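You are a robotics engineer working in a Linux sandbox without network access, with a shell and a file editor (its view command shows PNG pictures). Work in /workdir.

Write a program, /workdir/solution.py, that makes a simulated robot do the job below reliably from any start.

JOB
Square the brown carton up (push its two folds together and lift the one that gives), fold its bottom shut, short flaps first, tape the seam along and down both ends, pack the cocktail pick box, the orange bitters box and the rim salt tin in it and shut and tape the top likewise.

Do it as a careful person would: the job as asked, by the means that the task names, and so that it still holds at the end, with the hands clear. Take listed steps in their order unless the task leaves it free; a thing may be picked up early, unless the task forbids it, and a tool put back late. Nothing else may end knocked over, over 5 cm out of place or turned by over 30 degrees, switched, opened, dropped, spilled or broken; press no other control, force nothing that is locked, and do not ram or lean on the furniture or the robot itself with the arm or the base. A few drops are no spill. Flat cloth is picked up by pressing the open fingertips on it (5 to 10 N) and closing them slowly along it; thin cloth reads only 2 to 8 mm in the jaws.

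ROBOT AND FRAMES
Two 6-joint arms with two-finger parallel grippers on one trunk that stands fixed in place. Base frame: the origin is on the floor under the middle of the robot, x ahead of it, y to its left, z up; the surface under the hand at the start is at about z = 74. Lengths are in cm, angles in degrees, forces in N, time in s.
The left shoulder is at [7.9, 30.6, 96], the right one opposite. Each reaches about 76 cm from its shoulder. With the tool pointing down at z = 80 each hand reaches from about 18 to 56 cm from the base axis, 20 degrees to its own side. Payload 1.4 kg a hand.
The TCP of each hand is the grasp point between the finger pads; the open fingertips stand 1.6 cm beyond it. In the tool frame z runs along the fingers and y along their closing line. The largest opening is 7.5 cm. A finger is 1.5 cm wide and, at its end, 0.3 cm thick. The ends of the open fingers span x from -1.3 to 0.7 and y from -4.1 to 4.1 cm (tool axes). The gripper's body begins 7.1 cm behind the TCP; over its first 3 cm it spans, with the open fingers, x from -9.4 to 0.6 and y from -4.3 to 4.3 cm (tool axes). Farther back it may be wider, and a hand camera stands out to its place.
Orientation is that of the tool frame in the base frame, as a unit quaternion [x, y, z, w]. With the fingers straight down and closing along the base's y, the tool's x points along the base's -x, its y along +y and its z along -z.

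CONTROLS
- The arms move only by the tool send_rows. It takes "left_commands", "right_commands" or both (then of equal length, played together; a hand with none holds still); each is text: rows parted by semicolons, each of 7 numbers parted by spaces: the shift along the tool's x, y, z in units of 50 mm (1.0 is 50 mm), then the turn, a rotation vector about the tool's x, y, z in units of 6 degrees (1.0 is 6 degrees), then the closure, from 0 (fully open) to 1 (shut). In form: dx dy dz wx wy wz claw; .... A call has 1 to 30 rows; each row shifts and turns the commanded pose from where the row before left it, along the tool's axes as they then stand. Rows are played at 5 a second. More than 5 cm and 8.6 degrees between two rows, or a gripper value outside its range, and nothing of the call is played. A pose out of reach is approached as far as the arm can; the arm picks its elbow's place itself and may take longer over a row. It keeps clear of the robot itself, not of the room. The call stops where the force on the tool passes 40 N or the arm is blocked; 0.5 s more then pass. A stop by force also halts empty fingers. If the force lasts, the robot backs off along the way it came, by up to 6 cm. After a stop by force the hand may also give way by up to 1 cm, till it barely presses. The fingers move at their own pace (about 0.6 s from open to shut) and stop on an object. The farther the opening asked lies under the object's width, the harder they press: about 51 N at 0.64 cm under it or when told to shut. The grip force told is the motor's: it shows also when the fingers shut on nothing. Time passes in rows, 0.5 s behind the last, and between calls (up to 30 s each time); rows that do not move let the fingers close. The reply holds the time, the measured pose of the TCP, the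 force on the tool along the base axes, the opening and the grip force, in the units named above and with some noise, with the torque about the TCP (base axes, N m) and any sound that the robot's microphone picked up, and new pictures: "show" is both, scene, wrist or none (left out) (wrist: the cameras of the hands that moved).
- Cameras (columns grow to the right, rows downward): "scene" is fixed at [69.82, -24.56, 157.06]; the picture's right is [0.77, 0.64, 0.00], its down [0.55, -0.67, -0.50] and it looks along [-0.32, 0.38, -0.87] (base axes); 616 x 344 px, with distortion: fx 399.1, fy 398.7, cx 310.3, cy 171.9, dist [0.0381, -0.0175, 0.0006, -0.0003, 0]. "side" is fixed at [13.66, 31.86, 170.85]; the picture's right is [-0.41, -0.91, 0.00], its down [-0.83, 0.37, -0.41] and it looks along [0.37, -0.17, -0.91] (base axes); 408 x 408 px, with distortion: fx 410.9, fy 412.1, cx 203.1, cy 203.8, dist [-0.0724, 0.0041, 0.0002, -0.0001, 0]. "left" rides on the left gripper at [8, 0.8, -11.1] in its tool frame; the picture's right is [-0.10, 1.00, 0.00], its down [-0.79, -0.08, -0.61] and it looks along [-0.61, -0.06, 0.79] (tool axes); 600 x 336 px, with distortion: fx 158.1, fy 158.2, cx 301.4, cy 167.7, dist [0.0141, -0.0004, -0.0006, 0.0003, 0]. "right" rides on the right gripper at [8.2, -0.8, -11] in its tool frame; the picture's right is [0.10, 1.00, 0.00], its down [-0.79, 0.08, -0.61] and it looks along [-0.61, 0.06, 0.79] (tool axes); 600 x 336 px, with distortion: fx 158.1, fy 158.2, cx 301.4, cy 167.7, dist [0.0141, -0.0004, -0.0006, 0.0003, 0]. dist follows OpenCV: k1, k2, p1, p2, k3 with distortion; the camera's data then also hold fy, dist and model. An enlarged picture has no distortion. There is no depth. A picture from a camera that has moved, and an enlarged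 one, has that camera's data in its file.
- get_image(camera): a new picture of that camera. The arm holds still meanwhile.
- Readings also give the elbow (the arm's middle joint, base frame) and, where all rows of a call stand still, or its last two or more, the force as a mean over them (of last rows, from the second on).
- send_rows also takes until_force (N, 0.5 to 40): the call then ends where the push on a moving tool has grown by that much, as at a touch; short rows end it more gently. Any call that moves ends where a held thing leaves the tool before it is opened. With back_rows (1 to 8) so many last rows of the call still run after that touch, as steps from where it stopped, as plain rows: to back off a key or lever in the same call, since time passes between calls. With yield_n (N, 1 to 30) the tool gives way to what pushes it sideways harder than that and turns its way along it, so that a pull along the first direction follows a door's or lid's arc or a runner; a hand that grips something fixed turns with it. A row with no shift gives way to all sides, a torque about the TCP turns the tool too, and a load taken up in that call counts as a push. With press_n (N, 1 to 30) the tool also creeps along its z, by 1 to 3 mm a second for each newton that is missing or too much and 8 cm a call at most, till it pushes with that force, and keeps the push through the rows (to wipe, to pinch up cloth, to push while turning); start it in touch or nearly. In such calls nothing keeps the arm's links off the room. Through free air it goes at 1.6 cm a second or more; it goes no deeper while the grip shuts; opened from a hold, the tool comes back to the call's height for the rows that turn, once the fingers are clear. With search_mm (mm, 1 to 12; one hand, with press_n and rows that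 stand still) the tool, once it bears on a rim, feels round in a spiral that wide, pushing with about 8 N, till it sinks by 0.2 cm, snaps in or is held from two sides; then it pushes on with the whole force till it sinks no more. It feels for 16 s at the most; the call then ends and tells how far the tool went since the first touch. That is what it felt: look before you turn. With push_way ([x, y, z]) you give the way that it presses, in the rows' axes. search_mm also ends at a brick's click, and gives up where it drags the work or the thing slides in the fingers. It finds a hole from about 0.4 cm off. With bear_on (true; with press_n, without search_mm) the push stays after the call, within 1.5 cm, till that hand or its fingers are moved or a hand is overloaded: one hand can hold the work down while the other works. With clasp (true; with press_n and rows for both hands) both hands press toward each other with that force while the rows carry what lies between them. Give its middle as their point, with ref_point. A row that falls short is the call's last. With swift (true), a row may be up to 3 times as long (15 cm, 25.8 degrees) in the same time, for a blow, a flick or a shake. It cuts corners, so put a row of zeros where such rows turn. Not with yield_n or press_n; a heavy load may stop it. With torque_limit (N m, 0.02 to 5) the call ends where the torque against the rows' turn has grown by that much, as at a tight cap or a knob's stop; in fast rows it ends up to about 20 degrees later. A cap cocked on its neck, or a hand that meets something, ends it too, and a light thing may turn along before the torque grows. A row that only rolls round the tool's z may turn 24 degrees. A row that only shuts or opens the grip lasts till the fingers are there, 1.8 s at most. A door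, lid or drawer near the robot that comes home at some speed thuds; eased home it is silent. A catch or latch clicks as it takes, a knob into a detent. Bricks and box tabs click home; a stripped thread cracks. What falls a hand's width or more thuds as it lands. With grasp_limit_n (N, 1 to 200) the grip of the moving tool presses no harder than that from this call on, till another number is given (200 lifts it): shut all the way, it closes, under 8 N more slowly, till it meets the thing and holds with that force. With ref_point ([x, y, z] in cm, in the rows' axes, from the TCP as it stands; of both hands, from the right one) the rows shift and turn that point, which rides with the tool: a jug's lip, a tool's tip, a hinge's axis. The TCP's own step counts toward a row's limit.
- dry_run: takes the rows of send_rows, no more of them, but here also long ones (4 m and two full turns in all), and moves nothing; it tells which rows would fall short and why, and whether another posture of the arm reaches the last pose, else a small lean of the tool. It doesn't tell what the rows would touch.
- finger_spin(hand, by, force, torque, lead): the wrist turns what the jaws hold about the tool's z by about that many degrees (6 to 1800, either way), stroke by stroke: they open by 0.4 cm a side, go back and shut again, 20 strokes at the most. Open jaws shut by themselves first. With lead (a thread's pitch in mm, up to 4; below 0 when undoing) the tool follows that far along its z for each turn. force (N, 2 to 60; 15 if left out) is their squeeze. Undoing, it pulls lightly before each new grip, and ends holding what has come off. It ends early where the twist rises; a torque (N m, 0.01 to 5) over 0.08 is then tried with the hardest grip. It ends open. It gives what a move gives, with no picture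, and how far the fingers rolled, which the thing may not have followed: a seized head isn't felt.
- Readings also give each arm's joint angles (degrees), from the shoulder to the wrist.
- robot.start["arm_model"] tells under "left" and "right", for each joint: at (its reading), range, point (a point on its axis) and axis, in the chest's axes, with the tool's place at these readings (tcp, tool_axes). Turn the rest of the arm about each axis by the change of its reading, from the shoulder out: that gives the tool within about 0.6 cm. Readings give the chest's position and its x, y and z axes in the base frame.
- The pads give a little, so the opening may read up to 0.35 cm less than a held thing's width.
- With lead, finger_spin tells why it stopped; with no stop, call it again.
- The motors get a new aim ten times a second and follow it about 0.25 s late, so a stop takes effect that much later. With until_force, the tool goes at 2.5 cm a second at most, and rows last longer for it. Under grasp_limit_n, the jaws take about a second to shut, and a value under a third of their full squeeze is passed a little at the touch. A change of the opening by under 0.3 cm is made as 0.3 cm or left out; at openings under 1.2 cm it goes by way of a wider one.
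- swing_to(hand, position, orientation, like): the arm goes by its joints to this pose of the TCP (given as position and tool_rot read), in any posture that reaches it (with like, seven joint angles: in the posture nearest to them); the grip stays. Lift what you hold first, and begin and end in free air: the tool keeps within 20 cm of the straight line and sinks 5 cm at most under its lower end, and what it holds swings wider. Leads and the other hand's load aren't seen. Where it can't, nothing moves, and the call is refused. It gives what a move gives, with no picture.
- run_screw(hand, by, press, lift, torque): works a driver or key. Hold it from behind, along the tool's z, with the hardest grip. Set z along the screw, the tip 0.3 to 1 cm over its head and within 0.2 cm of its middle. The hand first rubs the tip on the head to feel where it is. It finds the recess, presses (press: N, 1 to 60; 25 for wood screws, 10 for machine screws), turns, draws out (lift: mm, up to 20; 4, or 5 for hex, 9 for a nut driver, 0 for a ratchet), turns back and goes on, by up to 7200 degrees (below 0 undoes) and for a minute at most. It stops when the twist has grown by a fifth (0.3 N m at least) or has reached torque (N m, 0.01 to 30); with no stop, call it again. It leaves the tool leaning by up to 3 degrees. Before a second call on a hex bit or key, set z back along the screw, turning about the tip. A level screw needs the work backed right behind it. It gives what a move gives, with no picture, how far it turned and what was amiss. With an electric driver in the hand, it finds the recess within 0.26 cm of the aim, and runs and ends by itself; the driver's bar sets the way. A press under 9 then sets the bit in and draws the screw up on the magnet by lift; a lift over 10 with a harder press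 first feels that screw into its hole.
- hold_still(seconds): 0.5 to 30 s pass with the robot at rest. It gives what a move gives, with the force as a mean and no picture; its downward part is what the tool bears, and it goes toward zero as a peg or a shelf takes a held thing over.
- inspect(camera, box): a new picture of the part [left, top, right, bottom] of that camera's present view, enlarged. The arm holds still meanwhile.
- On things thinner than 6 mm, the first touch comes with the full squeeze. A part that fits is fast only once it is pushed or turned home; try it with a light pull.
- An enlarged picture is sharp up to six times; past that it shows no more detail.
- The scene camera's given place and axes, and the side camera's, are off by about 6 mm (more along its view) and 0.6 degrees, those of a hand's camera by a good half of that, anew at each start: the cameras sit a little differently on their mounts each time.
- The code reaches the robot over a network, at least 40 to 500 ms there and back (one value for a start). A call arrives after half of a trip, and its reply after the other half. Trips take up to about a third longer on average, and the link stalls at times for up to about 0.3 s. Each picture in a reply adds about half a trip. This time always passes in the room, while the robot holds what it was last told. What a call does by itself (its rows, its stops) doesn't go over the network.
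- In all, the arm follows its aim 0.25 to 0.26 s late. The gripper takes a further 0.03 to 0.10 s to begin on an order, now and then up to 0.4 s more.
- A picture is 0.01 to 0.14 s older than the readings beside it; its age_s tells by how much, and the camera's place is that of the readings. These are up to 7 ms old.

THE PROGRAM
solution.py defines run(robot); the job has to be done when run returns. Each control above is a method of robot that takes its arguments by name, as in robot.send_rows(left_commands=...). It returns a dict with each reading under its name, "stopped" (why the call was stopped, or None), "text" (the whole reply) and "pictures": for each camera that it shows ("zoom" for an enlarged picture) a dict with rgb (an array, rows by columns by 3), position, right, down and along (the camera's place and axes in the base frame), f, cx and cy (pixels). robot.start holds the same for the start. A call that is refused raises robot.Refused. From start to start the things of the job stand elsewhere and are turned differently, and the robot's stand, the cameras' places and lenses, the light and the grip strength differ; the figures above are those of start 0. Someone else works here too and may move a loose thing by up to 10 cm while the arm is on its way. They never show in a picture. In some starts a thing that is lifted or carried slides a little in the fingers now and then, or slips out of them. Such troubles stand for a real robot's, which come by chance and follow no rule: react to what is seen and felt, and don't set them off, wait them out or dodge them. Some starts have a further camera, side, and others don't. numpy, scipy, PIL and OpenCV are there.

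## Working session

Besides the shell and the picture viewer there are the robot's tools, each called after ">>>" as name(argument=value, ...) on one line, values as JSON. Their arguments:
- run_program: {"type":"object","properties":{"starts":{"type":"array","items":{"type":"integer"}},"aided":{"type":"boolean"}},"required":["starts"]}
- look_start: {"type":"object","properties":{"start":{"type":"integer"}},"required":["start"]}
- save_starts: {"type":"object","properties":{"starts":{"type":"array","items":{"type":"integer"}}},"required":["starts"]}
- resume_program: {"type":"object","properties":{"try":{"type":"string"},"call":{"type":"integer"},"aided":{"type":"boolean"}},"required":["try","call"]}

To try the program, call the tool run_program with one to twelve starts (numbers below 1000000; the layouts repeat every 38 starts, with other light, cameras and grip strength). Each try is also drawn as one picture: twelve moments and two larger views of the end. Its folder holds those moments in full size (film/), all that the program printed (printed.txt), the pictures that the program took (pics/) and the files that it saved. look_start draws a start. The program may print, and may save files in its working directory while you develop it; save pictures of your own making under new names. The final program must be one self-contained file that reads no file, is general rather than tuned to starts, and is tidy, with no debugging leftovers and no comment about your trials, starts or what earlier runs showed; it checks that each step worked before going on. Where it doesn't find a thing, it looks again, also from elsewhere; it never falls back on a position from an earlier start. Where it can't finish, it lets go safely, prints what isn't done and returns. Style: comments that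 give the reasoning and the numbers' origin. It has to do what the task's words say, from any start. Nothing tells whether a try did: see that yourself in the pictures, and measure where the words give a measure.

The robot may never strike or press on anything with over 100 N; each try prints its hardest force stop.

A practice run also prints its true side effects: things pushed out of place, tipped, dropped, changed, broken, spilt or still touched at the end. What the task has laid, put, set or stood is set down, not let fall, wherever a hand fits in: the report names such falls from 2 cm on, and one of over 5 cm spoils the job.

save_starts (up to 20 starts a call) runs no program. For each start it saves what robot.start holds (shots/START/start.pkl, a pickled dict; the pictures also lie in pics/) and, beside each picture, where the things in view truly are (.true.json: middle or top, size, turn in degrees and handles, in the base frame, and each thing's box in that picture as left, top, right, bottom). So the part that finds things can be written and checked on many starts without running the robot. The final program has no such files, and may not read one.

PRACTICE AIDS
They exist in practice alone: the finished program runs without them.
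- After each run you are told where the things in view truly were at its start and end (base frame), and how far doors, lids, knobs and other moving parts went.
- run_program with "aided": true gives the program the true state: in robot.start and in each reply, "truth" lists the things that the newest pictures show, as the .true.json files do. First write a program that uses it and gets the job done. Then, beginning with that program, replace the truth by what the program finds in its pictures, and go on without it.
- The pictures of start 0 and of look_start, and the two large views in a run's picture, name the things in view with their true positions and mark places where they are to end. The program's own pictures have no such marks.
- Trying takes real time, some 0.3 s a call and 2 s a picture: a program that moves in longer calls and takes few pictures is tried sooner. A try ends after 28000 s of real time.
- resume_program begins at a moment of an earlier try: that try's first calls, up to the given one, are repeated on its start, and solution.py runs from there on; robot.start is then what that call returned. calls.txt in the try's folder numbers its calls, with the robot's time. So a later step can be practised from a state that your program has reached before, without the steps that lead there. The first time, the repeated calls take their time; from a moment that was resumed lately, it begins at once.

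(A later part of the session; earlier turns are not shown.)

```bash
cd /workdir; cat src/d_seeing.py src/e_paths.py src/f_rig.py
```

```text
# ---------------------------------------------------------------- seeing

class View:
    """A picture, the camera's pose as told and as found (eye), and how the robot stood."""

    def __init__(self, camera, picture, stance):
        self.camera, self.stance = camera, stance
        self.rgb = np.array(picture["rgb"], np.float32)
        # Where the red is burnt out, it is restored as for brown: as far over green as that is over blue.
        red, green, blue = self.rgb.transpose(2, 0, 1)
        red += np.clip((red - 240) / 10, 0, 1) * np.maximum(2 * green - blue - red, 0)
        soft = cv2.GaussianBlur(self.rgb, (0, 0), .8) + 6
        self.chroma = -1.5 * np.diff(soft) / soft.sum(-1, keepdims=True)
        axes = np.column_stack([picture[k] for k in ("right", "down", "along")])
        self.eye = self.told = pose(picture["position"], Rotation.from_matrix(axes).as_matrix())
        self.focus = vec(picture["f"], picture.get("fy", picture["f"]))
        self.centre = vec(picture["cx"], picture["cy"]) - .5  # counted from the first pixel's middle
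        self.lens = picture.get("dist", [0] * 5)
        self.balls = self.radii = None

    def settle(self, arms, seats):
        """Place the camera and the robot's balls by a calibration."""
        if self.camera in HANDS:
            self.eye = hand_eye(arms[self.camera], self.stance[self.camera][0], self.told)
        else:
            self.eye = self.told @ nudge(seats[self.camera])
        balls = np.concatenate([Body(arms[hand], width).balls(read + arms[hand].misreading(read))
                                for hand, (read, width) in self.stance.items()])
        radii = np.tile(RADII, 2)
        away = norm(balls - place(self.eye)) > radii + 2.5  # the rest is this very camera's housing
        self.balls, self.radii = balls[away], radii[away] + .3
        return self

    def project(self, points, eye=None):
        eye = self.eye if eye is None else eye
        local = (points - place(eye)) @ eye[:3, :3]
        depth = np.maximum(local[..., 2], .25 * norm(local[..., :2]) + 1e-6)  # behind: off the picture
        x, y = local[..., 0] / depth, local[..., 1] / depth
        k1, k2, p1, p2, k3 = self.lens
        r = np.minimum(x * x + y * y, 1.3 * dot(self.centre, self.centre) / self.focus[0] ** 2)
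        scale = 1 + r * (k1 + r * (k2 + r * k3)) + 2 * (p1 * y + p2 * x)
        return self.centre + self.focus * np.stack([x * scale + p2 * r, y * scale + p1 * r], -1)

    def read(self, image, pixels):
        """The image at a table of pixels."""
        return cv2.remap(image, pixels.astype(np.float32), None, cv2.INTER_LINEAR, borderMode=cv2.BORDER_REPLICATE)

    def shows(self, points, others=()):
        """Which of the points are in the picture, and behind neither the robot nor the others."""
        pixels, eye = self.project(points), place(self.eye)
        seen = ((pixels > 3) & (pixels < vec(*self.rgb.shape[1::-1]) - 4)).all(-1)
        rays, balls = points[seen] - eye, self.balls - eye
        along = (unit(rays) @ balls.T).astype(np.float32)
        hidden = ((along > np.sqrt(dot(balls, balls) - self.radii ** 2)) & (along < norm(rays)[:, None])).any(1)
        seen[seen] = ~hidden & (first_hit(eye, rays, TRUNK + list(others)) > 1)
        return seen


def hand_eye(arm, read, told):
    """Where a hand's camera truly is when the motors read so and it is told to be there."""
    return arm.tool(read + arm.misreading(read)) @ inv(Arm(arm.hand).tool(read)) @ told @ arm.camera_seat


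def first_hit(eye, rays, model):
    nearest = np.full(len(rays), np.inf)
    for shape, t in model:
        nearest = np.minimum(nearest, shape.hit((eye - place(t)) @ t[:3, :3], rays @ t[:3, :3]))
    return nearest


def likeness(chroma, colour):
    """1 at the colour, falling to 0 at 65 % of its distance from grey."""
    colour = np.asarray(colour)
    return np.clip(2 - norm(chroma - colour) / (.325 * norm(colour)), 0, 1)


class Outline:
    """Points on the edges at which a view should show a model against another colour."""

    def __init__(self, view, model, others=()):
        self.view, eye, rows = view, place(view.eye), []
        for i, (shape, t) in enumerate(model):
            if shape.colour is None:
                continue
            sight = unit((eye - place(t)) @ t[:3, :3] - shape.points)
            rim = dot(sight, shape.face_a) * dot(sight, shape.face_b) < 0
            local, out = shape.points[rim], unit(np.cross(sight, shape.ways)[rim])
            out *= np.sign(dot(out, (shape.face_a + shape.face_b)[rim]))[:, None]
            rows.append(np.column_stack([np.full(len(local), i), local, at(t, local), out @ t[:3, :3].T,
                                         shape.ways[rim] @ t[:3, :3].T, np.tile(shape.colour, (len(local), 1))]))
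        rows = np.concatenate(rows)
        points, out = rows[:, 4:7], rows[:, 7:10]
        solids = list(model) + list(others)
        keep = view.shows(points + .05 * out, solids)
        for colour in {shape.colour for shape, _ in model} - {None}:
            alike = [(shape, t) for shape, t in solids if shape.colour == colour]
            mine = keep & (rows[:, 13:] == colour).all(1)
            for step in (.2, .8):
                keep[mine] &= np.isinf(first_hit(eye, (points + step * out)[mine] - eye, alike))
        part, self.local, self.points, self.out, ways, self.colour = np.split(rows[keep], (1, 4, 7, 10, 13), 1)
        self.part = part[:, 0].astype(int)
        self.pixels = view.project(self.points)
        along = unit(view.project(self.points + .05 * ways) - self.pixels)
        self.normal = along[:, ::-1] * (1, -1)
        scale = dot(view.project(self.points + .05 * self.out) - self.pixels, self.normal) / .05
        self.normal *= np.sign(scale)[:, None]
        self.scale = np.abs(scale)  # pixels per cm
        self.found = np.zeros(len(self.part), bool)

    def match(self, reach):
        """Move each pixel, by up to reach cm along its normal, to where the model's colour ends."""
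        if not len(self.part):
            return self
        view, index = self.view, np.arange(len(self.part))
        blur = np.maximum(1.2, .1 * self.scale)[:, None] * self.normal
        steps = np.linspace(-1, 1, 41) * np.maximum(reach * self.scale, 1.5)[:, None]
        line = self.pixels[:, None] + steps[..., None] * self.normal[:, None]
        inside, outside = [norm(view.read(view.chroma, line + s * blur[:, None]) - self.colour[:, None])
                           / norm(self.colour)[:, None] for s in (-1.4, 1.4)]
        contrast = np.minimum(outside, 1) - np.maximum(inside, .15)
        best = (contrast * (1 - .35 * np.abs(np.linspace(-1, 1, 41)))).argmax(1)
        self.found = contrast[index, best] > .2
        # Chromaticity leans toward the brighter side, so the exact place is that of the raw colours' step.
        fine = np.linspace(-2.2, 2.2, 23)
        pixels = line[index, best]
        for _ in range(2):
            profile = view.read(view.rgb, pixels[:, None] + fine[:, None] * blur[:, None])
            tint = dot(np.diff(profile), self.colour[:, None])
            rise = np.maximum(np.diff(tint, axis=1), 0) ** 2 + 1e-9
            pixels = pixels + blur * (rise @ (fine[1:] - .1) / rise.sum(1))[:, None]
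        self.pixels = pixels
        return self

    def misses(self, model, eye=None):
        """How far, in cm, the model's edges lie from the pixels that were found."""
        t = np.array([t for _, t in model])[self.part]
        points = (t[:, :3, :3] @ self.local[..., None])[..., 0] + place(t)
        return (dot(self.view.project(points, eye) - self.pixels, self.normal) / self.scale)[self.found]


def solve(misses, x, spread, scale, noise=.15):
    """One robust Gauss-Newton step. x is expected near 0, within spread; misses beyond scale fade out."""
    e = misses(x)
    slopes = np.array([(misses(x + d) - e) / .01 for d in .01 * np.eye(len(x))]).T
    prior, step = np.diag((noise / np.asarray(spread, float)) ** 2), 0 * x
    for widen in (3, 2, 1.4, 1, 1, 1):
        weight = 1 / (1 + ((e + slopes @ step) / (scale * widen)) ** 2) ** 2
        step = -np.linalg.solve(slopes.T @ (slopes * weight[:, None]) + prior, slopes.T @ (weight * e) + prior @ x)
    return x + step


def fit(build, spread, views, others=(), reaches=(1.5, .8, .4, .3)):
    """The parameters x for which the model build(x) matches the views.

    Also returns the share and the number of the outline's points that agree to 2 mm.
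    """
    x = np.zeros(len(spread))
    for reach in reaches:
        outlines = [Outline(view, build(x), others).match(reach) for view in views]

        def misses(x):
            model = build(x)
            return np.concatenate([outline.misses(model) for outline in outlines])

        x = solve(misses, x, spread, reach / 2)
    agreed = int((np.abs(misses(x)) < .2).sum())
    return x, agreed / max(1, sum(len(outline.part) for outline in outlines)), agreed


def ground(middle, radius, height):
    """A square table of points, 1 cm apart, at one height."""
    steps = np.arange(-radius, radius + 1.)
    return np.stack(np.broadcast_arrays(middle[0] + steps[:, None], middle[1] + steps, height), -1)


def chart(views, points, colour, others=()):
    """How much of the colour the views show at the points, on average; a little where none sees."""
    total, count = .1, .3
    for view in views:
        seen = view.shows(points, others)
        total, count = total + seen * likeness(view.read(view.chroma, view.project(points)), colour), count + seen
    return total / count


def guesses(model, views, middle, radius, turns, others=(), count=4):
    """Poses around the middle at which level slices through a model have its colours, and the rim has not."""
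    size = int(max(norm(at(t, shape.points)[:, :2]).max() for shape, t in model if shape.colour)) + 4
    slices = {(shape.colour, round(at(t, shape.points)[:, 2].max())): at(t, shape.points)[:, 2].max()
              for shape, t in model if shape.colour}
    scores = 0
    for (colour, _), height in slices.items():
        found = chart(views, ground(middle, radius + size, middle[2] + height), colour, others)
        alike = [part for part in model if part[0].colour == colour]
        layer = []
        for turn in turns:
            distance = gaps(ground((0, 0), size, height), moved(rz(turn), alike))
            inside, rim = distance < .5, (distance > 1.2) & (distance < 3.2)
            stencil = inside / inside.sum() - rim / rim.sum()
            layer.append(cv2.filter2D(found, -1, stencil * np.sqrt(inside.sum()))[size:-size, size:-size])
        scores = scores + np.array(layer)
    poses = []
    for _ in range(count):
        k, i, j = np.unravel_index(scores.argmax(), scores.shape)
        poses.append(pose(middle + vec(i - radius, j - radius, 0)) @ rz(turns[k]))
        scores[np.abs(wrap(np.array(turns) - turns[k])) < 25, max(i - 3, 0):i + 4, max(j - 3, 0):j + 4] = -np.inf
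    return poses


def slid(t, x):
    """The pose t, shifted by x[:2] and turned by x[2] on the table."""
    return pose(place(t) + (x[0], x[1], 0), rz(x[2])[:3, :3] @ t[:3, :3])


def find(model, views, middle, radius, turns, others=()):
    """The best pose for a thing that lies somewhere around the middle, and the share of its outline that agrees."""
    results = []
    for guess in guesses(model, views, middle, radius, turns, others):
        x, share, count = fit(lambda x: moved(slid(guess, x), model), (2, 2, 10), views, others)
        results.append((count / (count / max(share, .01) + 15), slid(guess, x)))
        if results[-1][0] > .7:
            break
    return max(results, key=first)[::-1]


# ---------------------------------------------------------------- paths

class Trouble(Exception):
    """A step cannot be done or has not worked."""


def gap_between(a, radii_a, b, radii_b):
    """The least gap between two sets of balls. One product gives all the squares, as aa + bb - 2 ab."""
    def padded(p):
        return np.concatenate([p, dot(p, p)[..., None], np.ones_like(p[..., :1])], -1, dtype=np.float32)

    apart = padded(a) @ np.swapaxes(padded(b)[..., [0, 1, 2, 4, 3]] * np.float32([-2, -2, -2, 1, 1]), -1, -2).copy()
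    np.sqrt(np.abs(apart, out=apart), out=apart)
    apart -= np.float32(radii_a[:, None] + radii_b)
    return apart.min((-1, -2))


def own_gap(body, balls):
    """The room between an arm's far end and the trunk, the other shoulder, its own upper arm and its forearm."""
    def part(inner, outer):
        mine = (body.part >= inner) & (body.part <= outer)
        return balls[..., mine, :], body.radii[mine]

    far, radii = part(2, 8)
    return np.minimum.reduce([(gaps(far, TRUNK + SHOULDER[OTHER[body.arm.hand]]) - radii).min(-1) - .4, gap_between(*part(0, 1), *part(3, 8)) - 1.6,
                              gap_between(*part(2, 2), *part(5, 8)) + 1.5])


def stride(a, b, degrees=2.):
    return np.linspace(a, b, 2 + int(np.abs((b - a) * (1, 1, 1, .6, .6, .5)).max() / degrees))


def route(start, goal, room, wanted, random):
    """A list of postures from start to goal along which the gaps room(q) keep up to what is wanted.

    Two random trees are grown toward each other, and the path is then shortened.
    """
    ends = np.array([start, goal])
    at_ends = np.minimum(room(ends), wanted) - .15

    def free(a, b):
        """The part of the straight way from a to b that is free. Near a tight end, less room will do."""
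        q = stride(a, b)
        need = np.minimum(wanted, (at_ends + .08 * np.maximum(norm(q[:, None] - ends) - 4, 0)[..., None]).min(1))
        blocked = np.flatnonzero((room(q) < need).any(1))
        return (q[max(blocked[0] - 2, 0)], False) if len(blocked) else (b, True)

    def grow(tree, target):
        branch = min(tree, key=lambda branch: norm(branch[-1] - target))
        reached, arrived = free(branch[-1], target)
        if arrived or norm(reached - branch[-1]) > 3:
            tree.append(branch + [reached])
        return arrived

    trees = [[start]], [[goal]]
    for turn in range(500):
        mine, other = trees[::-1] if turn % 2 else trees
        if turn:
            near = mine[random.integers(len(mine))][-1]
            grow(mine, np.clip(near + random.normal(0, 25, 6) - (0, 10, 10, 0, 0, 0), LOW + 9, HIGH - 9))
        if grow(other, mine[-1][-1]):
            break
    else:
        return None
    path = trees[0][-1] + trees[1][-1][-2::-1]
    for _ in range(40 * (len(path) > 2)):
        if len(path) > 2:
            i, j = sorted(random.choice(len(path) - 1, 2, replace=False))
            a, b = [path[k] + random.random() * (path[k + 1] - path[k]) for k in (i, j)]
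            if free(path[i], path[j + 1])[1]:
                path[i + 1:j + 1] = []
            elif free(a, b)[1]:
                path[i + 1:j + 1] = [a, b]
    return path


# ---------------------------------------------------------------- the robot

class Blocked(Trouble):
    """A move was cut short."""


class Rig:
    """The robot, commanded by true postures and by the forces that its hands are to exert."""

    def __init__(self, robot):
        self.robot, self.reply, self.heard = robot, robot.start, ""
        self.arms = {hand: Arm(hand, FAULTS) for hand in HANDS}
        self.seats = {camera: np.zeros(6) for camera in ("scene", "side") if camera in robot.start["pictures"]}
        self.width = {hand: WIDE for hand in HANDS}
        self.command, self.aim, self.borne = {}, {}, {hand: [] for hand in HANDS}
        self.take_up()
        self.doubtful = set()

    def read(self, hand):
        """The motors' angles."""
        turn = Rotation.from_quat(self.reply[hand + "_tool_rot"]).as_matrix()
        return Arm(hand).joints(pose(self.reply[hand + "_position"], turn))

    def posture(self, hand):
        return self.read(hand) + self.arms[hand].misreading(self.read(hand))

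    def tool(self, hand):
        return self.arms[hand].tool(self.posture(hand))

    def opening(self, hand):
        return self.reply[hand + "_width"]

    def force(self, hand):
        return vec(*self.reply[hand + "_ft_force"])

    def take_up(self, hands=HANDS):
        """After a stop, the robot's commanded pose is where the hand is."""
        for hand in hands:
            self.command[hand], self.aim[hand] = self.read(hand), self.posture(hand)

    def mend_command(self, hand):
        """A hand that rests off its aim in free air shows that a stop has left its command elsewhere."""
        miss = inv(self.arms[hand].tool(self.aim[hand])) @ self.tool(hand)
        if norm(place(miss)) < .4 and norm(rotvec(miss)) < 3:
            self.doubtful.discard(hand)
        if hand in self.doubtful:
            note('mend', hand, place(miss), rotvec(miss))
            self.command[hand] = self.command[hand] + self.posture(hand) - self.aim[hand]
            self.move({hand: [self.aim[hand]]})

    def recalibrate(self, faults, seats):
        self.arms, self.seats = {hand: Arm(hand, faults[hand]) for hand in HANDS}, seats
        self.aim = {hand: self.posture(hand) for hand in HANDS}

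    def view(self, camera, reply=None):
        picture = (reply or self.robot.get_image(camera=camera))["pictures"][camera]
        stance = {hand: (self.read(hand), self.opening(hand)) for hand in HANDS}
        return View(camera, picture, stance).settle(self.arms, self.seats)

    def move(self, paths, speed=8., loads=None, widths=None, rest=1, **options):
        """Take the hands through their postures in step, at up to speed cm/s, then rest for some rows.

        loads gives a hand's (point on the tool, force) pairs, and widths its opening; forces and
        openings may differ from posture to posture. The soft joints are led by what they will give.
        """
        orders = {}
        for hand, q in paths.items():
            arm, q = self.arms[hand], np.array(q)
            torques = arm.torques(q, [(6, *load) for load in (loads or {}).get(hand, []) + self.borne[hand]])
            motors = np.clip(q - arm.misreading(q) + torques * (SOFTNESS + arm.flex), LOW + 1, HIGH - 1)
            order = np.column_stack([motors, np.zeros(len(q)) + (widths or {}).get(hand, self.width[hand])])
            orders[hand] = np.vstack([order] + rest * [order[-1]])
        self.drive(orders, speed, options)
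        self.aim.update({hand: np.array(q[-1]) for hand, q in paths.items()})

    def drive(self, orders, speed, options):
        """Play tables of the motors' angles and the jaws' opening."""
        orders = paced({hand: np.vstack([[*self.command[hand], self.width[hand]], order]) for hand, order in orders.items()}, speed)
        for hand, order in orders.items():
            self.command[hand], self.width[hand] = order[-1, :6], order[-1, 6]
        for done in range(0, max(map(len, orders.values())) - 1, 30):
            text = {hand + "_commands": ";".join(" ".join(f"{v:.6f}" for v in row) for row in rows_of(hand, order[done:done + 31]))
                    for hand, order in orders.items()}
            if reason := self.send(**text, **options):
                self.take_up(orders)
                if "left the tool" in reason and not any(self.borne[hand] for hand in orders if f"{hand} hand" in reason):
                    # Card that merely slides between the fingers counts as lost, too.
                    done += int(re.search(r"\d+|$", reason)[0] or 1)
                    self.drive({hand: order[done:] for hand, order in orders.items()}, speed, options)
                    return
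                self.doubtful.update(orders)
                raise Blocked(reason)

    def send(self, **arguments):
        """Returns why the call was cut short, if it was."""
        try:
            self.reply = self.robot.send_rows(**arguments)
        except self.robot.Refused as refusal:
            return str(refusal)
        self.heard += str(self.reply.get("heard", ""))
        return " ".join(str(value) for key, value in self.reply.items() if value and (key == "stopped" or "out of reach" in key))


def rows_of(hand, order):
    tools = Arm(hand).tool(order[:, :6])
    steps = inv(tools[:-1]) @ tools[1:]
    return np.column_stack([place(steps) / 5, rotvec(steps) / 6, np.clip(1 - order[1:, 6] / WIDE, 0, 1)])


def paced(orders, speed):
    """The orders, cut into rows of a fifth of a second at that speed, none longer than the robot allows (5 cm, 8.6 degrees)."""
    effort = 0
    for hand, order in orders.items():
        # A degree at the shoulder moves the hand by about 0.6 cm, one at the wrist by about 0.3 cm.
        swing = norm(np.diff(order, axis=0) * (.6, .6, .45, .35, .35, .3, 0))
        effort = np.maximum(effort, np.maximum(swing, 5 * norm(rows_of(hand, order)[:, :3])))
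    counts = np.ceil(effort * 5 / speed + 1e-6)
    times = np.concatenate([[0]] + [k + np.arange(1, n + 1) / n for k, n in enumerate(counts)])
    while True:
        cut = {hand: np.column_stack([np.interp(times, range(len(order)), column) for column in order.T]) for hand, order in orders.items()}
        rows = np.array([rows_of(*item) for item in cut.items()])
        long = np.flatnonzero(((norm(rows[..., :3]) > .98) | (norm(rows[..., 3:6]) > 1.4)).any(0))
        if not len(long):
            return cut
        times = np.insert(times, long + 1, (times[long] + times[long + 1]) / 2)
```

```bash
cd /workdir; cat src/g_bench.py src/h_survey.py
```

```text
# ---------------------------------------------------------------- the workbench

# Drawn back over their shoulders, the arms hide little of the table.
PARKED = vec(-8, -25, 112, 62, 0, 0)
# The room that a ball likes to have: little at a fingertip, whose place is known best.
ROOM = np.concatenate([np.full((PART_OF < 4).sum(), 2.), np.clip(.3 + .1 * norm(HAND[:, :3] - TIP), 0, 1.5)])
GUARDED = RADII + .7 * (PART_OF < 5)  # the robot stops its links well short of the other arm's
STEPS = np.s_
ENOUGH = .2  # the least share of the room and the leeway it likes with which a move is made
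FAIR = .45  # with this share, no better place for the work is looked for


def aligned_to(x, z):
    """The turn that takes a tool's x and z to these directions."""
    return pose(r=np.column_stack([x, np.cross(z, x), z]))


DOWN = aligned_to(-EX, -EZ)


def any_way(tilts):
    """Turns of the tool, with its axis so far from straight down."""
    toward, tilt, roll = choices(range(0, 360, 30), tilts, range(0, 360, 30))
    return rz(toward) @ ry(tilt) @ rz(roll) @ DOWN


def table_of(steps):
    """A list over steps of poses over options, as one table [option, step]."""
    return np.stack(np.broadcast_arrays(*steps), -3).reshape(-1, len(steps), 4, 4)


class Stroke:
    """The ways in which a hand might do its part of a step, in the frame of the thing it works on.

    tools[option, step] are the hand's poses, and for each step there is the thing's model, the
    jaws' opening and the force that the point touch exerts. So many balls of each finger as
    touching says may meet the thing and the table. liking ranks options that all have room.
    grasps numbers the options by how the hand holds the thing, and lines by the line in which it
    pushes, which two hands must share. With slack, the hand may come that much nearer.
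    """

    def __init__(self, tools, scenes, widths=0., forces=(0, 0, 0), touch=TIP, touching=2, liking=0., cargo=NOTHING,
                 grasps=0, lines=0, slack=0.):
        options, steps = tools.shape[:2]
        self.widths, self.forces = np.zeros(steps) + widths, np.zeros((steps, 3)) + forces
        self.scenes, self.touch, self.cargo, self.slack = scenes, touch, cargo, slack
        self.shy = np.ones(len(RADII) + len(cargo), bool)
        self.shy[len(RADII):] = False
        for finger in (6, 7):
            self.shy[np.flatnonzero(PART_OF == finger)[:touching]] = False
        mine = np.flatnonzero(PART_OF >= 4)
        merit = np.ones(options)
        for step in np.random.default_rng(0).permutation(steps):
            left = merit > ENOUGH
            room = gaps(at(tools[left, step], hand_balls(self.widths[step])), scenes[step]) - HAND[:, 3] + slack
            through = room.min(1) < -.8  # more than the balls stand out from the real finger
            merit[left] = np.minimum(merit[left], (room / ROOM[mine])[:, self.shy[mine]].min(1)) * ~through
        keep = merit > ENOUGH
        self.tools, self.merit, self.liking = tools[keep], merit[keep], (np.zeros(options) + liking)[keep]
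        self.grasps, self.lines = (np.zeros(options, int) + grasps)[keep], (np.zeros(options) + lines)[keep]


class Plan:
    """One option of a stroke, for one arm, with the thing in the given frame (or frames, step by step)."""

    def __init__(self, hand, stroke, option, frames, merit, liking, balls):
        self.hand, self.stroke, self.tools, self.merit = hand, stroke, stroke.tools[option], merit
        self.frames, self.grasp, self.line = np.broadcast_to(frames, self.tools.shape), stroke.grasps[option], stroke.lines[option]
        self.liking, self.balls, self.radii = liking, balls, np.append(GUARDED, stroke.cargo[:, 3])
        self.extra_force = np.zeros(3)

    def forces(self):
        return (self.frames[:, :3, :3] @ self.stroke.forces[..., None])[..., 0] + self.extra_force


def liked(result):
    merit, plans = result
    return merit + sum(plan.liking for plan in plans)


def best_pair(plans, others):
    """The best two plans, for different hands, that can be played together, and their merit."""
    if len(plans) > len(others):
        merit, pair = best_pair(others, plans)
        return merit, pair[::-1]
    best = -1, -1, ()
    if plans:
        balls = np.array([other.balls for other in others], np.float32)
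        merits, likings, lines = np.array([(other.merit, other.liking, other.line) for other in others]).T
        for plan in plans:
            merit, liking = np.minimum(plan.merit, merits) * (lines == plan.line), plan.liking + likings
            needed = np.maximum(ENOUGH, best[0] + .02 - liking)
            for step, mine in enumerate(plan.balls):
                if (hopeful := merit > needed).any():
                    apart = gap_between(mine, plan.radii, balls[hopeful, step], others[0].radii)
                    merit[hopeful] = np.minimum(merit[hopeful], (apart - 1) / 2.5)
            score = np.where(merit > needed, merit + liking, -1)
            if score.max() > best[0]:
                best = score.max(), merit[score.argmax()], (plan, others[score.argmax()])
    return best[1:]


class Bench:
    """What stands where, and how the hands move among it."""

    def __init__(self, rig):
        self.rig, self.random = rig, np.random.default_rng(0)
        self.poses, self.models, self.walls, self.off_table = {}, dict(MODELS), [], []
        self.cargo, self.held, self.packed = {hand: NOTHING for hand in HANDS}, {}, {}
        self.folds, self.side, self.homes = dict(opening=2, upper=OPEN, lower=OPEN), 1, {}
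        self.snags = []  # how a hand was turned to its work when that failed; such turns are liked less

    def solids(self, *left_out):
        return [part for name, t in self.poses.items() if name not in left_out for part in moved(t, self.models[name])]

    def body(self, hand):
        return Body(self.rig.arms[hand], self.rig.opening(hand), self.cargo[hand])

    def plans(self, hand, stroke, frames, things=(CARTON,), most=120):
        """The stroke's options that the arm can follow, best first. The things are those it works with."""
        arm = self.rig.arms[hand]
        frames = np.broadcast_to(frames, stroke.tools.shape[1:])
        some = np.unique(np.linspace(0, len(frames) - 1, 6).round().astype(int))
        options = np.arange(len(stroke.tools))
        liking = stroke.liking - sum(.15 * (norm(stroke.tools[:, 0, :3, :3] - snag).max(1) < .3) for snag in self.snags)
        for step in some[[0, -1]]:
            options = options[arm.leeway(arm.joints(frames[step] @ stroke.tools[options, step])) > 8 * ENOUGH]
        q = arm.joints(frames @ stroke.tools[options])
        merit = np.minimum(stroke.merit[options], arm.leeway(q).min(1) / 8)
        merit[(np.abs(np.diff(q, axis=1)) > 40).any((1, 2))] = 0
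        picks = np.argsort(-merit - liking[options] - .3 * (options * .618 % 1))  # mixed, so as not to be all alike
        picks = picks[merit[picks] > ENOUGH][:most]
        if not len(picks):
            return []
        q, options = q[picks], options[picks]
        body = Body(arm, stroke.widths[some], stroke.cargo)
        balls = body.balls(q[:, some])
        room = gaps(balls, self.solids(*things) + self.walls + CEILING)
        room[..., stroke.shy] = np.minimum(room, balls[..., 2] - TABLE)[..., stroke.shy]
        for i in {0, len(some) // 2, len(some) - 1}:
            thing, links = moved(frames[some[i]], stroke.scenes[some[i]]), body.part < 4
            slack = 3 * stroke.slack  # the links' balls are coarser than the hand's
            room[:, i, links] = np.minimum(room[:, i, links], gaps(balls[:, i, links], thing) + slack)
        room = (room - body.radii) / np.append(ROOM, np.ones(len(stroke.cargo)))
        merit = np.minimum.reduce([merit[picks], room[..., body.part > 0].min((1, 2)), own_gap(body, balls).min(1) / 2.5])
        if stroke.forces.any():  # the robot judges the postures that it is told, not those that it takes
            led = q + arm.torques(q, [(6, stroke.touch, (frames[:, :3, :3] @ stroke.forces[..., None])[..., 0])]) * (SOFTNESS + arm.flex)
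            told = Body(Arm(hand), stroke.widths[some], stroke.cargo).balls(led[:, some] - arm.misreading(q[:, some]))
            hardest = told[:, norm(stroke.forces[some]).argmax(), :len(RADII)]
            merit = np.minimum.reduce([merit, (arm.leeway(led).min(1) + 3) / 8, own_gap(Body(Arm(hand)), hardest) / 2])
            told[..., len(RADII):, :] = told[..., :1, :]  # of what the hand holds, it knows nothing
            balls = np.hstack([balls, told])
        return [Plan(hand, stroke, options[i], frames, merit[i], liking[options[i]], balls[i])
                for i in np.argsort(-merit - liking[options]) if merit[i] > ENOUGH]

    def room(self, hand):
        """The function that tells how far the arm keeps, in a posture, from the room, from itself and from the other arm."""
        body, other = self.body(hand), self.body(OTHER[hand])
        there, solids = other.balls(self.rig.aim[OTHER[hand]]), self.solids() + self.walls + TABLE_TOP + CEILING

        def room(q):
            balls = body.balls(q)
            return np.stack([(gaps(balls, solids) - body.radii)[..., body.part > 0].min(-1), own_gap(body, balls) + 1,
                             gap_between(balls, body.radii, there, other.radii)], -1)
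        return room

    def go(self, hand, goal, speed=22.):
        if np.abs(goal - self.rig.aim[hand]).max() < .05:
            return
        for wanted in (3, 2, 1.5):
            if path := route(self.rig.aim[hand], goal, self.room(hand), wanted, self.random):
                break
        else:
            raise Trouble(f"the {hand} arm finds no free way")
        self.rig.move({hand: np.repeat(path[1:], 2, 0)}, speed)  # a row's pause at each bend
        self.rig.mend_command(hand)

    def grip(self, widths, **options):
        widths = {hand: width for hand, width in widths.items() if abs(width - self.rig.width[hand]) > .01}
        if widths:
            self.rig.move({hand: [self.rig.aim[hand]] for hand in widths}, widths=widths, rest=4, **options)

    def postures(self, plan):
        return self.rig.arms[plan.hand].joints(plan.frames @ plan.tools)

    def lag(self, plan, step):
        """The way from the hand's working point to where the plan has it at that step."""
        return at(plan.frames[step] @ plan.tools[step], plan.stroke.touch) - at(self.rig.tool(plan.hand), plan.stroke.touch)

    def stand_by(self, hand, plan=None):
        """Draw the arm back, out of the plan's way, with its camera toward the carton as far as may be."""
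        toward = angle(*(place(self.poses[CARTON]) - MOUNT[hand])[1::-1])
        lean, turn = choices((0, 25, 45), np.arange(0, 130, 10) * (1 if hand == LEFT else -1))
        q = PARKED + np.outer(toward - PARKED[0] + turn, (1, 0, 0, 0, 0, 0)) + np.outer(lean, (0, 1, -.5, 0, 0, 0))
        q = q[self.rig.arms[hand].leeway(q) > 5]
        body, room = self.body(hand), self.room(hand)(q).min(1)
        if plan:
            room = np.minimum(room, gap_between(body.balls(q)[:, None], body.radii, plan.balls, plan.radii).min(1) / 2)
        self.go(hand, q[np.minimum(room, 3.5).argmax()])

    def draw_back(self):
        for hand in 2 * HANDS:  # either may be in the other's way
            with contextlib.suppress(Trouble):
                self.stand_by(hand)

    def back_out(self, hands):
        """Withdraw the hands along their fingers; together, or one would shove what is between them."""
        paths = {}
        for hand in hands:
            arm, body = self.rig.arms[hand], self.body(hand)
            q = arm.joints(self.rig.tool(hand) @ shift(0, 0, -np.arange(9.)))
            free = np.cumprod((arm.leeway(q[1:]) > 0) & (own_gap(body, body.balls(q[1:])) > 0))
            paths[hand] = q[np.cumsum(free)]
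        with contextlib.suppress(Blocked):
            self.grip({hand: 5 for hand in hands if hand not in self.held and .2 < self.rig.width[hand] < 5})
            self.rig.move(paths, 5)

    def snagged(self, plans):
        self.snags += [plan.tools[0, :3, :3] for plan in plans]

    @contextlib.contextmanager
    def attempt(self, plans):
        """For moves whose outcome is looked at afterward: if one is cut short, the hands draw back."""
        try:
            yield
        except Blocked as reason:
            note('BLOCKED', reason, ctruth())
            self.snagged(plans)
            self.back_out([plan.hand for plan in plans])
            self.draw_back()

    def clear_way(self, plan):
        other = self.body(OTHER[plan.hand])
        if gap_between(plan.balls, plan.radii, other.balls(self.rig.aim[other.arm.hand]), other.radii).min() < 5:
            self.stand_by(other.arm.hand, plan)

    def ready(self, *plans):
        """Bring the hands to the beginnings of their plans, and an idle hand out of the way."""
        self.grip({plan.hand: plan.stroke.widths[0] for plan in plans if plan.stroke.widths[0] < self.rig.width[plan.hand]})
        self.clear_way(plans[0])
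        for plan in plans:
            self.go(plan.hand, self.postures(plan)[0])
        self.grip({plan.hand: plan.stroke.widths[0] for plan in plans})

    def play(self, plans, part=STEPS[1:], speed=5., **options):
        """Play that part of the plans' steps."""
        self.rig.move({plan.hand: self.postures(plan)[part] for plan in plans}, speed,
                      {plan.hand: [(plan.stroke.touch, plan.forces()[part])] for plan in plans},
                      {plan.hand: plan.stroke.widths[part] for plan in plans}, **options)

    def follow(self, plans, part):
        """Play the steps one by one against an unknown resistance. The wrists give 1 cm to about 2.5 N.

        Returns how far a hand was off its way at the most.
        """
        plans, most = [copy.copy(plan) for plan in plans], 0
        for step in np.arange(len(plans[0].tools))[part]:
            self.play(plans, [step], rest=0)
            note('follow', step, *[vec(norm(self.lag(plan, step)), norm(plan.extra_force)) for plan in plans], ctruth())
            for plan in plans:
                lag = self.lag(plan, step)
                plan.extra_force, most = plan.extra_force + 2 * lag, max(most, norm(lag))
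                if norm(plan.extra_force) > 14:
                    raise Blocked(f"the {plan.hand} hand is held back")
        return most


# ---------------------------------------------------------------- the survey

CAMERA = shift(8, 0, -11) @ ry(-37.5) @ rz(90)  # a hand's camera in the tool's frame


def lookouts(bench, hand, middle, count, side=EZ, slant=50):
    """Postures, as unlike each other as may be, in which the hand's camera looks at the middle from that side."""
    rig = bench.rig
    q = bench.random.uniform(LOW + 12, HIGH - 12, (200000, 6))
    q[:, 0] = angle(*(middle - MOUNT[hand])[1::-1]) + q[:, 0] / 3
    eyes = rig.arms[hand].tool(q) @ CAMERA
    x, y, z = at(inv(eyes), middle).T
    # The fingers fill the lower half of the picture.
    aimed = (np.abs(x) < .7 * z) & (np.abs(y + .45 * z) < .22 * z) & (z > 23) & (z < 45)
    sights = place(eyes) - middle
    q = q[aimed & (unit(sights) @ side > cos(slant)) & (gaps(middle + sights / 4, TRUNK) > 3)]
    q = q[bench.room(hand)(q).min(1) > 3.5]
    chosen = list(q[:1])
    while len(chosen) < min(count, len(q)):
        chosen.append(q[norm((q[:, None] - chosen) / q.std(0)).min(1).argmax()])
    return chosen


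def tour(bench, hand, middle, count):
    views, postures = [], lookouts(bench, hand, middle, count)
    while postures:
        bench.go(hand, postures.pop(norm(postures - bench.rig.aim[hand]).argmin()))
        views.append(bench.rig.view(hand))
    bench.go(hand, PARKED)
    return views


def aligned(view, flat):
    """The flat carton's outline in a view whose camera may be several degrees off; None if it does not show."""
    seeming, _ = find(FLAT, [view], place(flat), 8, heading(flat) + np.arange(-12, 13, 6))
    view.eye = flat @ inv(seeming) @ view.eye
    view.balls = at(flat @ inv(seeming), view.balls)
    model = moved(flat, FLAT)
    for reach in (1.5, .8, .4, .3):
        outline = Outline(view, model).match(reach)
        x = solve(lambda x: outline.misses(model, view.eye @ nudge(x)), np.zeros(6), (2, 2, 2, 4, 4, 4), reach / 2)
        view.balls = at(view.eye @ nudge(x) @ inv(view.eye), view.balls)
        view.eye = view.eye @ nudge(x)
    agreed = (np.abs(outline.misses(model)) < .2).sum()
    return outline if agreed > max(50, .65 * len(outline.part)) else None


def adjust(bench, outlines, names, scales):
    """Fit the arms' faults, the fixed cameras' seats and the named things' places to the outlines."""
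    rig, poses = bench.rig, [bench.poses[name] for name in names]
    cameras = list(HANDS) + list(rig.seats)
    x = [rig.arms[hand].faults - FAULTS for hand in HANDS] + list(rig.seats.values()) + [np.zeros(3 * len(names))]
    cuts = np.cumsum([len(part) for part in x])[:-1]
    spread = np.concatenate(2 * [FAULT_SPREADS] + len(rig.seats) * [(.6, .6, 1, .6, .6, .6)] + len(names) * [(3, 3, 10)])

    @functools.cache
    def model(slides):
        return [part for name, t, slide in zip(names, poses, np.reshape(slides, (-1, 3)))
                for part in moved(slid(t, slide), bench.models[name])]

    @functools.cache
    def seen_by(camera, faults, slides):
        mine = [outline for outline in outlines if outline.view.camera == camera]
        if not mine:
            return []
        told = np.array([outline.view.told for outline in mine])
        if camera in HANDS:
            read = np.array([outline.view.stance[camera][0] for outline in mine])
            eyes = hand_eye(Arm(camera, FAULTS + faults), read, told)
        else:
            eyes = told @ nudge(faults)
        return np.concatenate([outline.misses(model(slides), eye) for outline, eye in zip(mine, eyes)])

    def misses(x):
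        *faults, slides = map(tuple, np.split(x, cuts))
        return np.concatenate([seen_by(camera, mine, slides) for camera, mine in zip(cameras, faults)])

    x = np.concatenate(x)
    for scale in scales:
        x = solve(misses, x, spread, scale, noise=.7)  # neighbouring points err alike, so each counts for little
    left, right, *seats, slides = np.split(x, cuts)
    rig.recalibrate({LEFT: FAULTS + left, RIGHT: FAULTS + right}, dict(zip(rig.seats, seats)))
    bench.poses.update({name: slid(t, slide) for name, t, slide in zip(names, poses, slides.reshape(-1, 3))})


def refine(bench, views, reaches):
    names = [name for name in bench.poses if name != LEAFLET]
    for reach in reaches:
        model, others = bench.solids(LEAFLET), bench.solids(*names)
        outlines = [Outline(view.settle(bench.rig.arms, bench.rig.seats), model, others).match(reach) for view in views]
        adjust(bench, outlines, names, [reach / 2])
    for view in views:
        view.settle(bench.rig.arms, bench.rig.seats)


def edge_points(model):
    return np.concatenate([at(t, shape.points) for shape, t in model if shape.colour])


def top_view(views, points):
    """The median colour that the views show at the points (0 where none does), and how many do."""
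    seen = np.array([view.shows(points) for view in views])
    colours = np.sort([view.read(view.rgb, view.project(points)) for view in views] * seen[..., None], 0)
    count = seen.sum(0)
    return np.take_along_axis(colours, -1 - count[None, ..., None] // 2, 0)[0] + 5, count


def find_room(bench, views, free):
    """Find the two walls of the table's corner and the leaflet. Returns the direction toward the back wall."""
    points = ground((40, 0), 85, TABLE)
    top, count = top_view(views, points)
    near = gaps(points, bench.solids())
    grey = np.median(top[(near > 1.5) & (near < 5) & (count > 2)], 0)
    shades = np.where(count[..., None] > 1, top / grey, np.nan)
    paint = (shades[..., 2] / shades[..., 1]).clip(1.08, 1.25)
    rise = np.nan_to_num(np.stack(np.gradient(paint), -1))

    def wall(direction):
        """The line, beyond what is known to be free, at which the table gives way to blue paint."""
        way = vec(cos(direction), sin(direction), 0)
        nearest = int((free @ way).max())
        sums = np.bincount(np.maximum(np.int32(points @ way + .5) - nearest, 0).ravel(), (rise @ way[:2]).ravel(), 2)[1:]
        return sums.max(), nearest + 1 + sums.argmax()

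    lines, ahead = [wall(direction) for direction in range(360)], int(heading(bench.poses[CARTON]))
    back = max(range(ahead - 55, ahead + 56), key=lambda direction: lines[direction][0] + lines[direction + 90][0])
    bench.walls = [beyond(direction, lines[direction][1]) for direction in (back, back + 90)]

    # The leaflet's foot is a white bar, 44 cm long, with grey table before it and at both its ends.
    white = np.nan_to_num(shades.min(-1) - 1).clip(0, .6)
    possible = (gaps(points, bench.walls) > 10) & (at(rz(-back), points - place(bench.poses[CARTON]))[..., 0] > 10)
    best = []
    for turn in range(back - 50, back + 51, 2):
        x, y, _ = at(rz(-turn), ground((0, 0), 28, 0)).transpose(2, 0, 1)
        bar = (np.abs(x - 1.5) < 1.5) & (np.abs(y) < 22)
        rim = (np.abs(x + 1) < 2.5) & (np.abs(y) < 27) & ((x < -.5) | (np.abs(y) > 23))
        scores = possible * cv2.filter2D(white, -1, bar / bar.sum() - rim / rim.sum())
        best.append((scores.max(), turn, points.reshape(-1, 3)[scores.argmax()]))
    _, turn, foot = max(best)
    bench.poses[LEAFLET] = pose(foot) @ rz(turn) @ shift(-1, 0, 0)  # its lowest strip lies in shadow
    return back


def find_things(bench, views):
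    """Add those of the gun, the goods and their boards that show in the views.

    Returns the likeliest places of those that do not show well enough.
    """
    middle, missing = place(bench.poses[CARTON]), {}
    for name in (PICKS, SALT, BITTERS, TAPE_GUN):
        if name not in bench.poses:
            t, share = find(MODELS[name], views, middle + (BOARD + RESTS[name]) * EZ, 62, TURNS[name], bench.solids())
            note(name, share)
            if share > .3:
                bench.poses[name] = t
            else:
                missing[name] = place(t)
    for name, load in ((GUN_BOARD, TAPE_GUN), (GIFT_BOARD, PICKS)):
        if not missing:
            near = vec(*place(bench.poses[load])[:2], TABLE + BOARD / 2)
            bench.poses[name], _ = find(MODELS[name], views, near, 12, range(0, 180, 8), bench.solids())
    return missing


def find_flat(bench):
    """Roughly where two views agree that the flat carton lies, and the fixed cameras' views."""
    rig, views = bench.rig, []
    for turns in ((0, 0), (0, 50), (-45, -10)):  # an arm may hide it
        rig.move({hand: [PARKED + (turn, 0, 0, 0, 0, 0)] for hand, turn in zip(HANDS, turns)}, 22)
        views += pictures(bench)
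        rig.move({hand: [PARKED] for hand in HANDS}, 22)
        for flat in guesses(FLAT, views, vec(35, 0, TABLE), 45, range(-80, 81, 8), count=2):
            confirmed = sum(bool(aligned(view, flat)) for view in views)
            note('flat', place(flat), heading(flat), confirmed)
            views = [view.settle(rig.arms, rig.seats) for view in views]
            if confirmed > 1:
                return flat, [view for view in views if view.camera in rig.seats]
    raise Trouble("the flat carton is not found")


def survey(bench):
    """Find everything, and learn from the pictures how far the arms are from where they are read."""
    rig = bench.rig
    free = [bench.body(hand).balls(q) for hand in HANDS for q in (rig.aim[hand], PARKED)]
    flat, views = find_flat(bench)
    bench.poses, bench.models[CARTON] = {CARTON: flat}, FLAT
    # Until the room is known, the arms stay high over ground that is known to be free.
    free = np.concatenate(free + [edge_points(moved(flat, FLAT)), list(itertools.product((-6, 14), (-41, 41), [0]))])
    bench.walls = [beyond(a, (free @ (cos(a), sin(a), 0)).max() + 7) for a in range(0, 360, 20)]
    bench.walls += moved(shift(0, 0, 7), TABLE_TOP)
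    middle = place(flat)
    views += [view for hand in HANDS for view in tour(bench, hand, middle, 10)]
    outlines = [outline for outline in (aligned(view, flat) for view in views) if outline]
    for hand in 2 * HANDS:
        if sum(outline.view.camera == hand for outline in outlines) < 5:
            views += (more := tour(bench, hand, middle, 6))
            outlines += [outline for outline in (aligned(view, flat) for view in more) if outline]
    if min(sum(outline.view.camera == hand for outline in outlines) for hand in HANDS) < 3:
        raise Trouble("the flat carton is not found")
    adjust(bench, outlines, [CARTON], (3, 1, .3))
    refine(bench, views, (1.5, 1, .4))

    back = find_room(bench, views, free)
    room, front = rz(back), at(rz(-back), edge_points(bench.solids()))[:, 0].min()
    # In the side wall, from 30 cm before the table, is a door, which needs 17 cm of room.
    side_wall = at(inv(room) @ bench.walls[1][1], -50 * EX)[1]
    walls = bench.walls + [(Shape((50, 17, 100)), room @ shift(front - 32 - 50, side_wall, 100))]
    bench.walls = walls + moved(shift(0, 0, 10), TABLE_TOP)
    missing = {}
    for aside, deeper in ((33, 3), (45, 10), (25, 20)):
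        count = len(views)
        for target in [middle + at(room, (deeper, side * aside, 0)) for side in (1, -1)] + list(missing.values()):
            views += tour(bench, LEFT if at(inv(room), target - middle)[1] > 0 else RIGHT, target, 3)
        missing = find_things(bench, views[:22:3] + views[count:])
        if not missing:
            break
    else:
        raise Trouble("not found: " + ", ".join(missing))
    refine(bench, views, (.8, .4, .3))
    # The table reaches at least as far as what lies on it. Past the job's things, others may lie.
    lying = at(inv(room), edge_points(bench.solids(TAPE_GUN)))
    bench.off_table = [beyond(back + 180, -lying[:, 0].min())]
    bench.walls = walls + [(Shape((200, 50, 6)), room @ shift(0, lying[:, 1].min() - 62, TABLE + 6))]
    set_carton(bench, bench.poses[CARTON] @ LYING)
```

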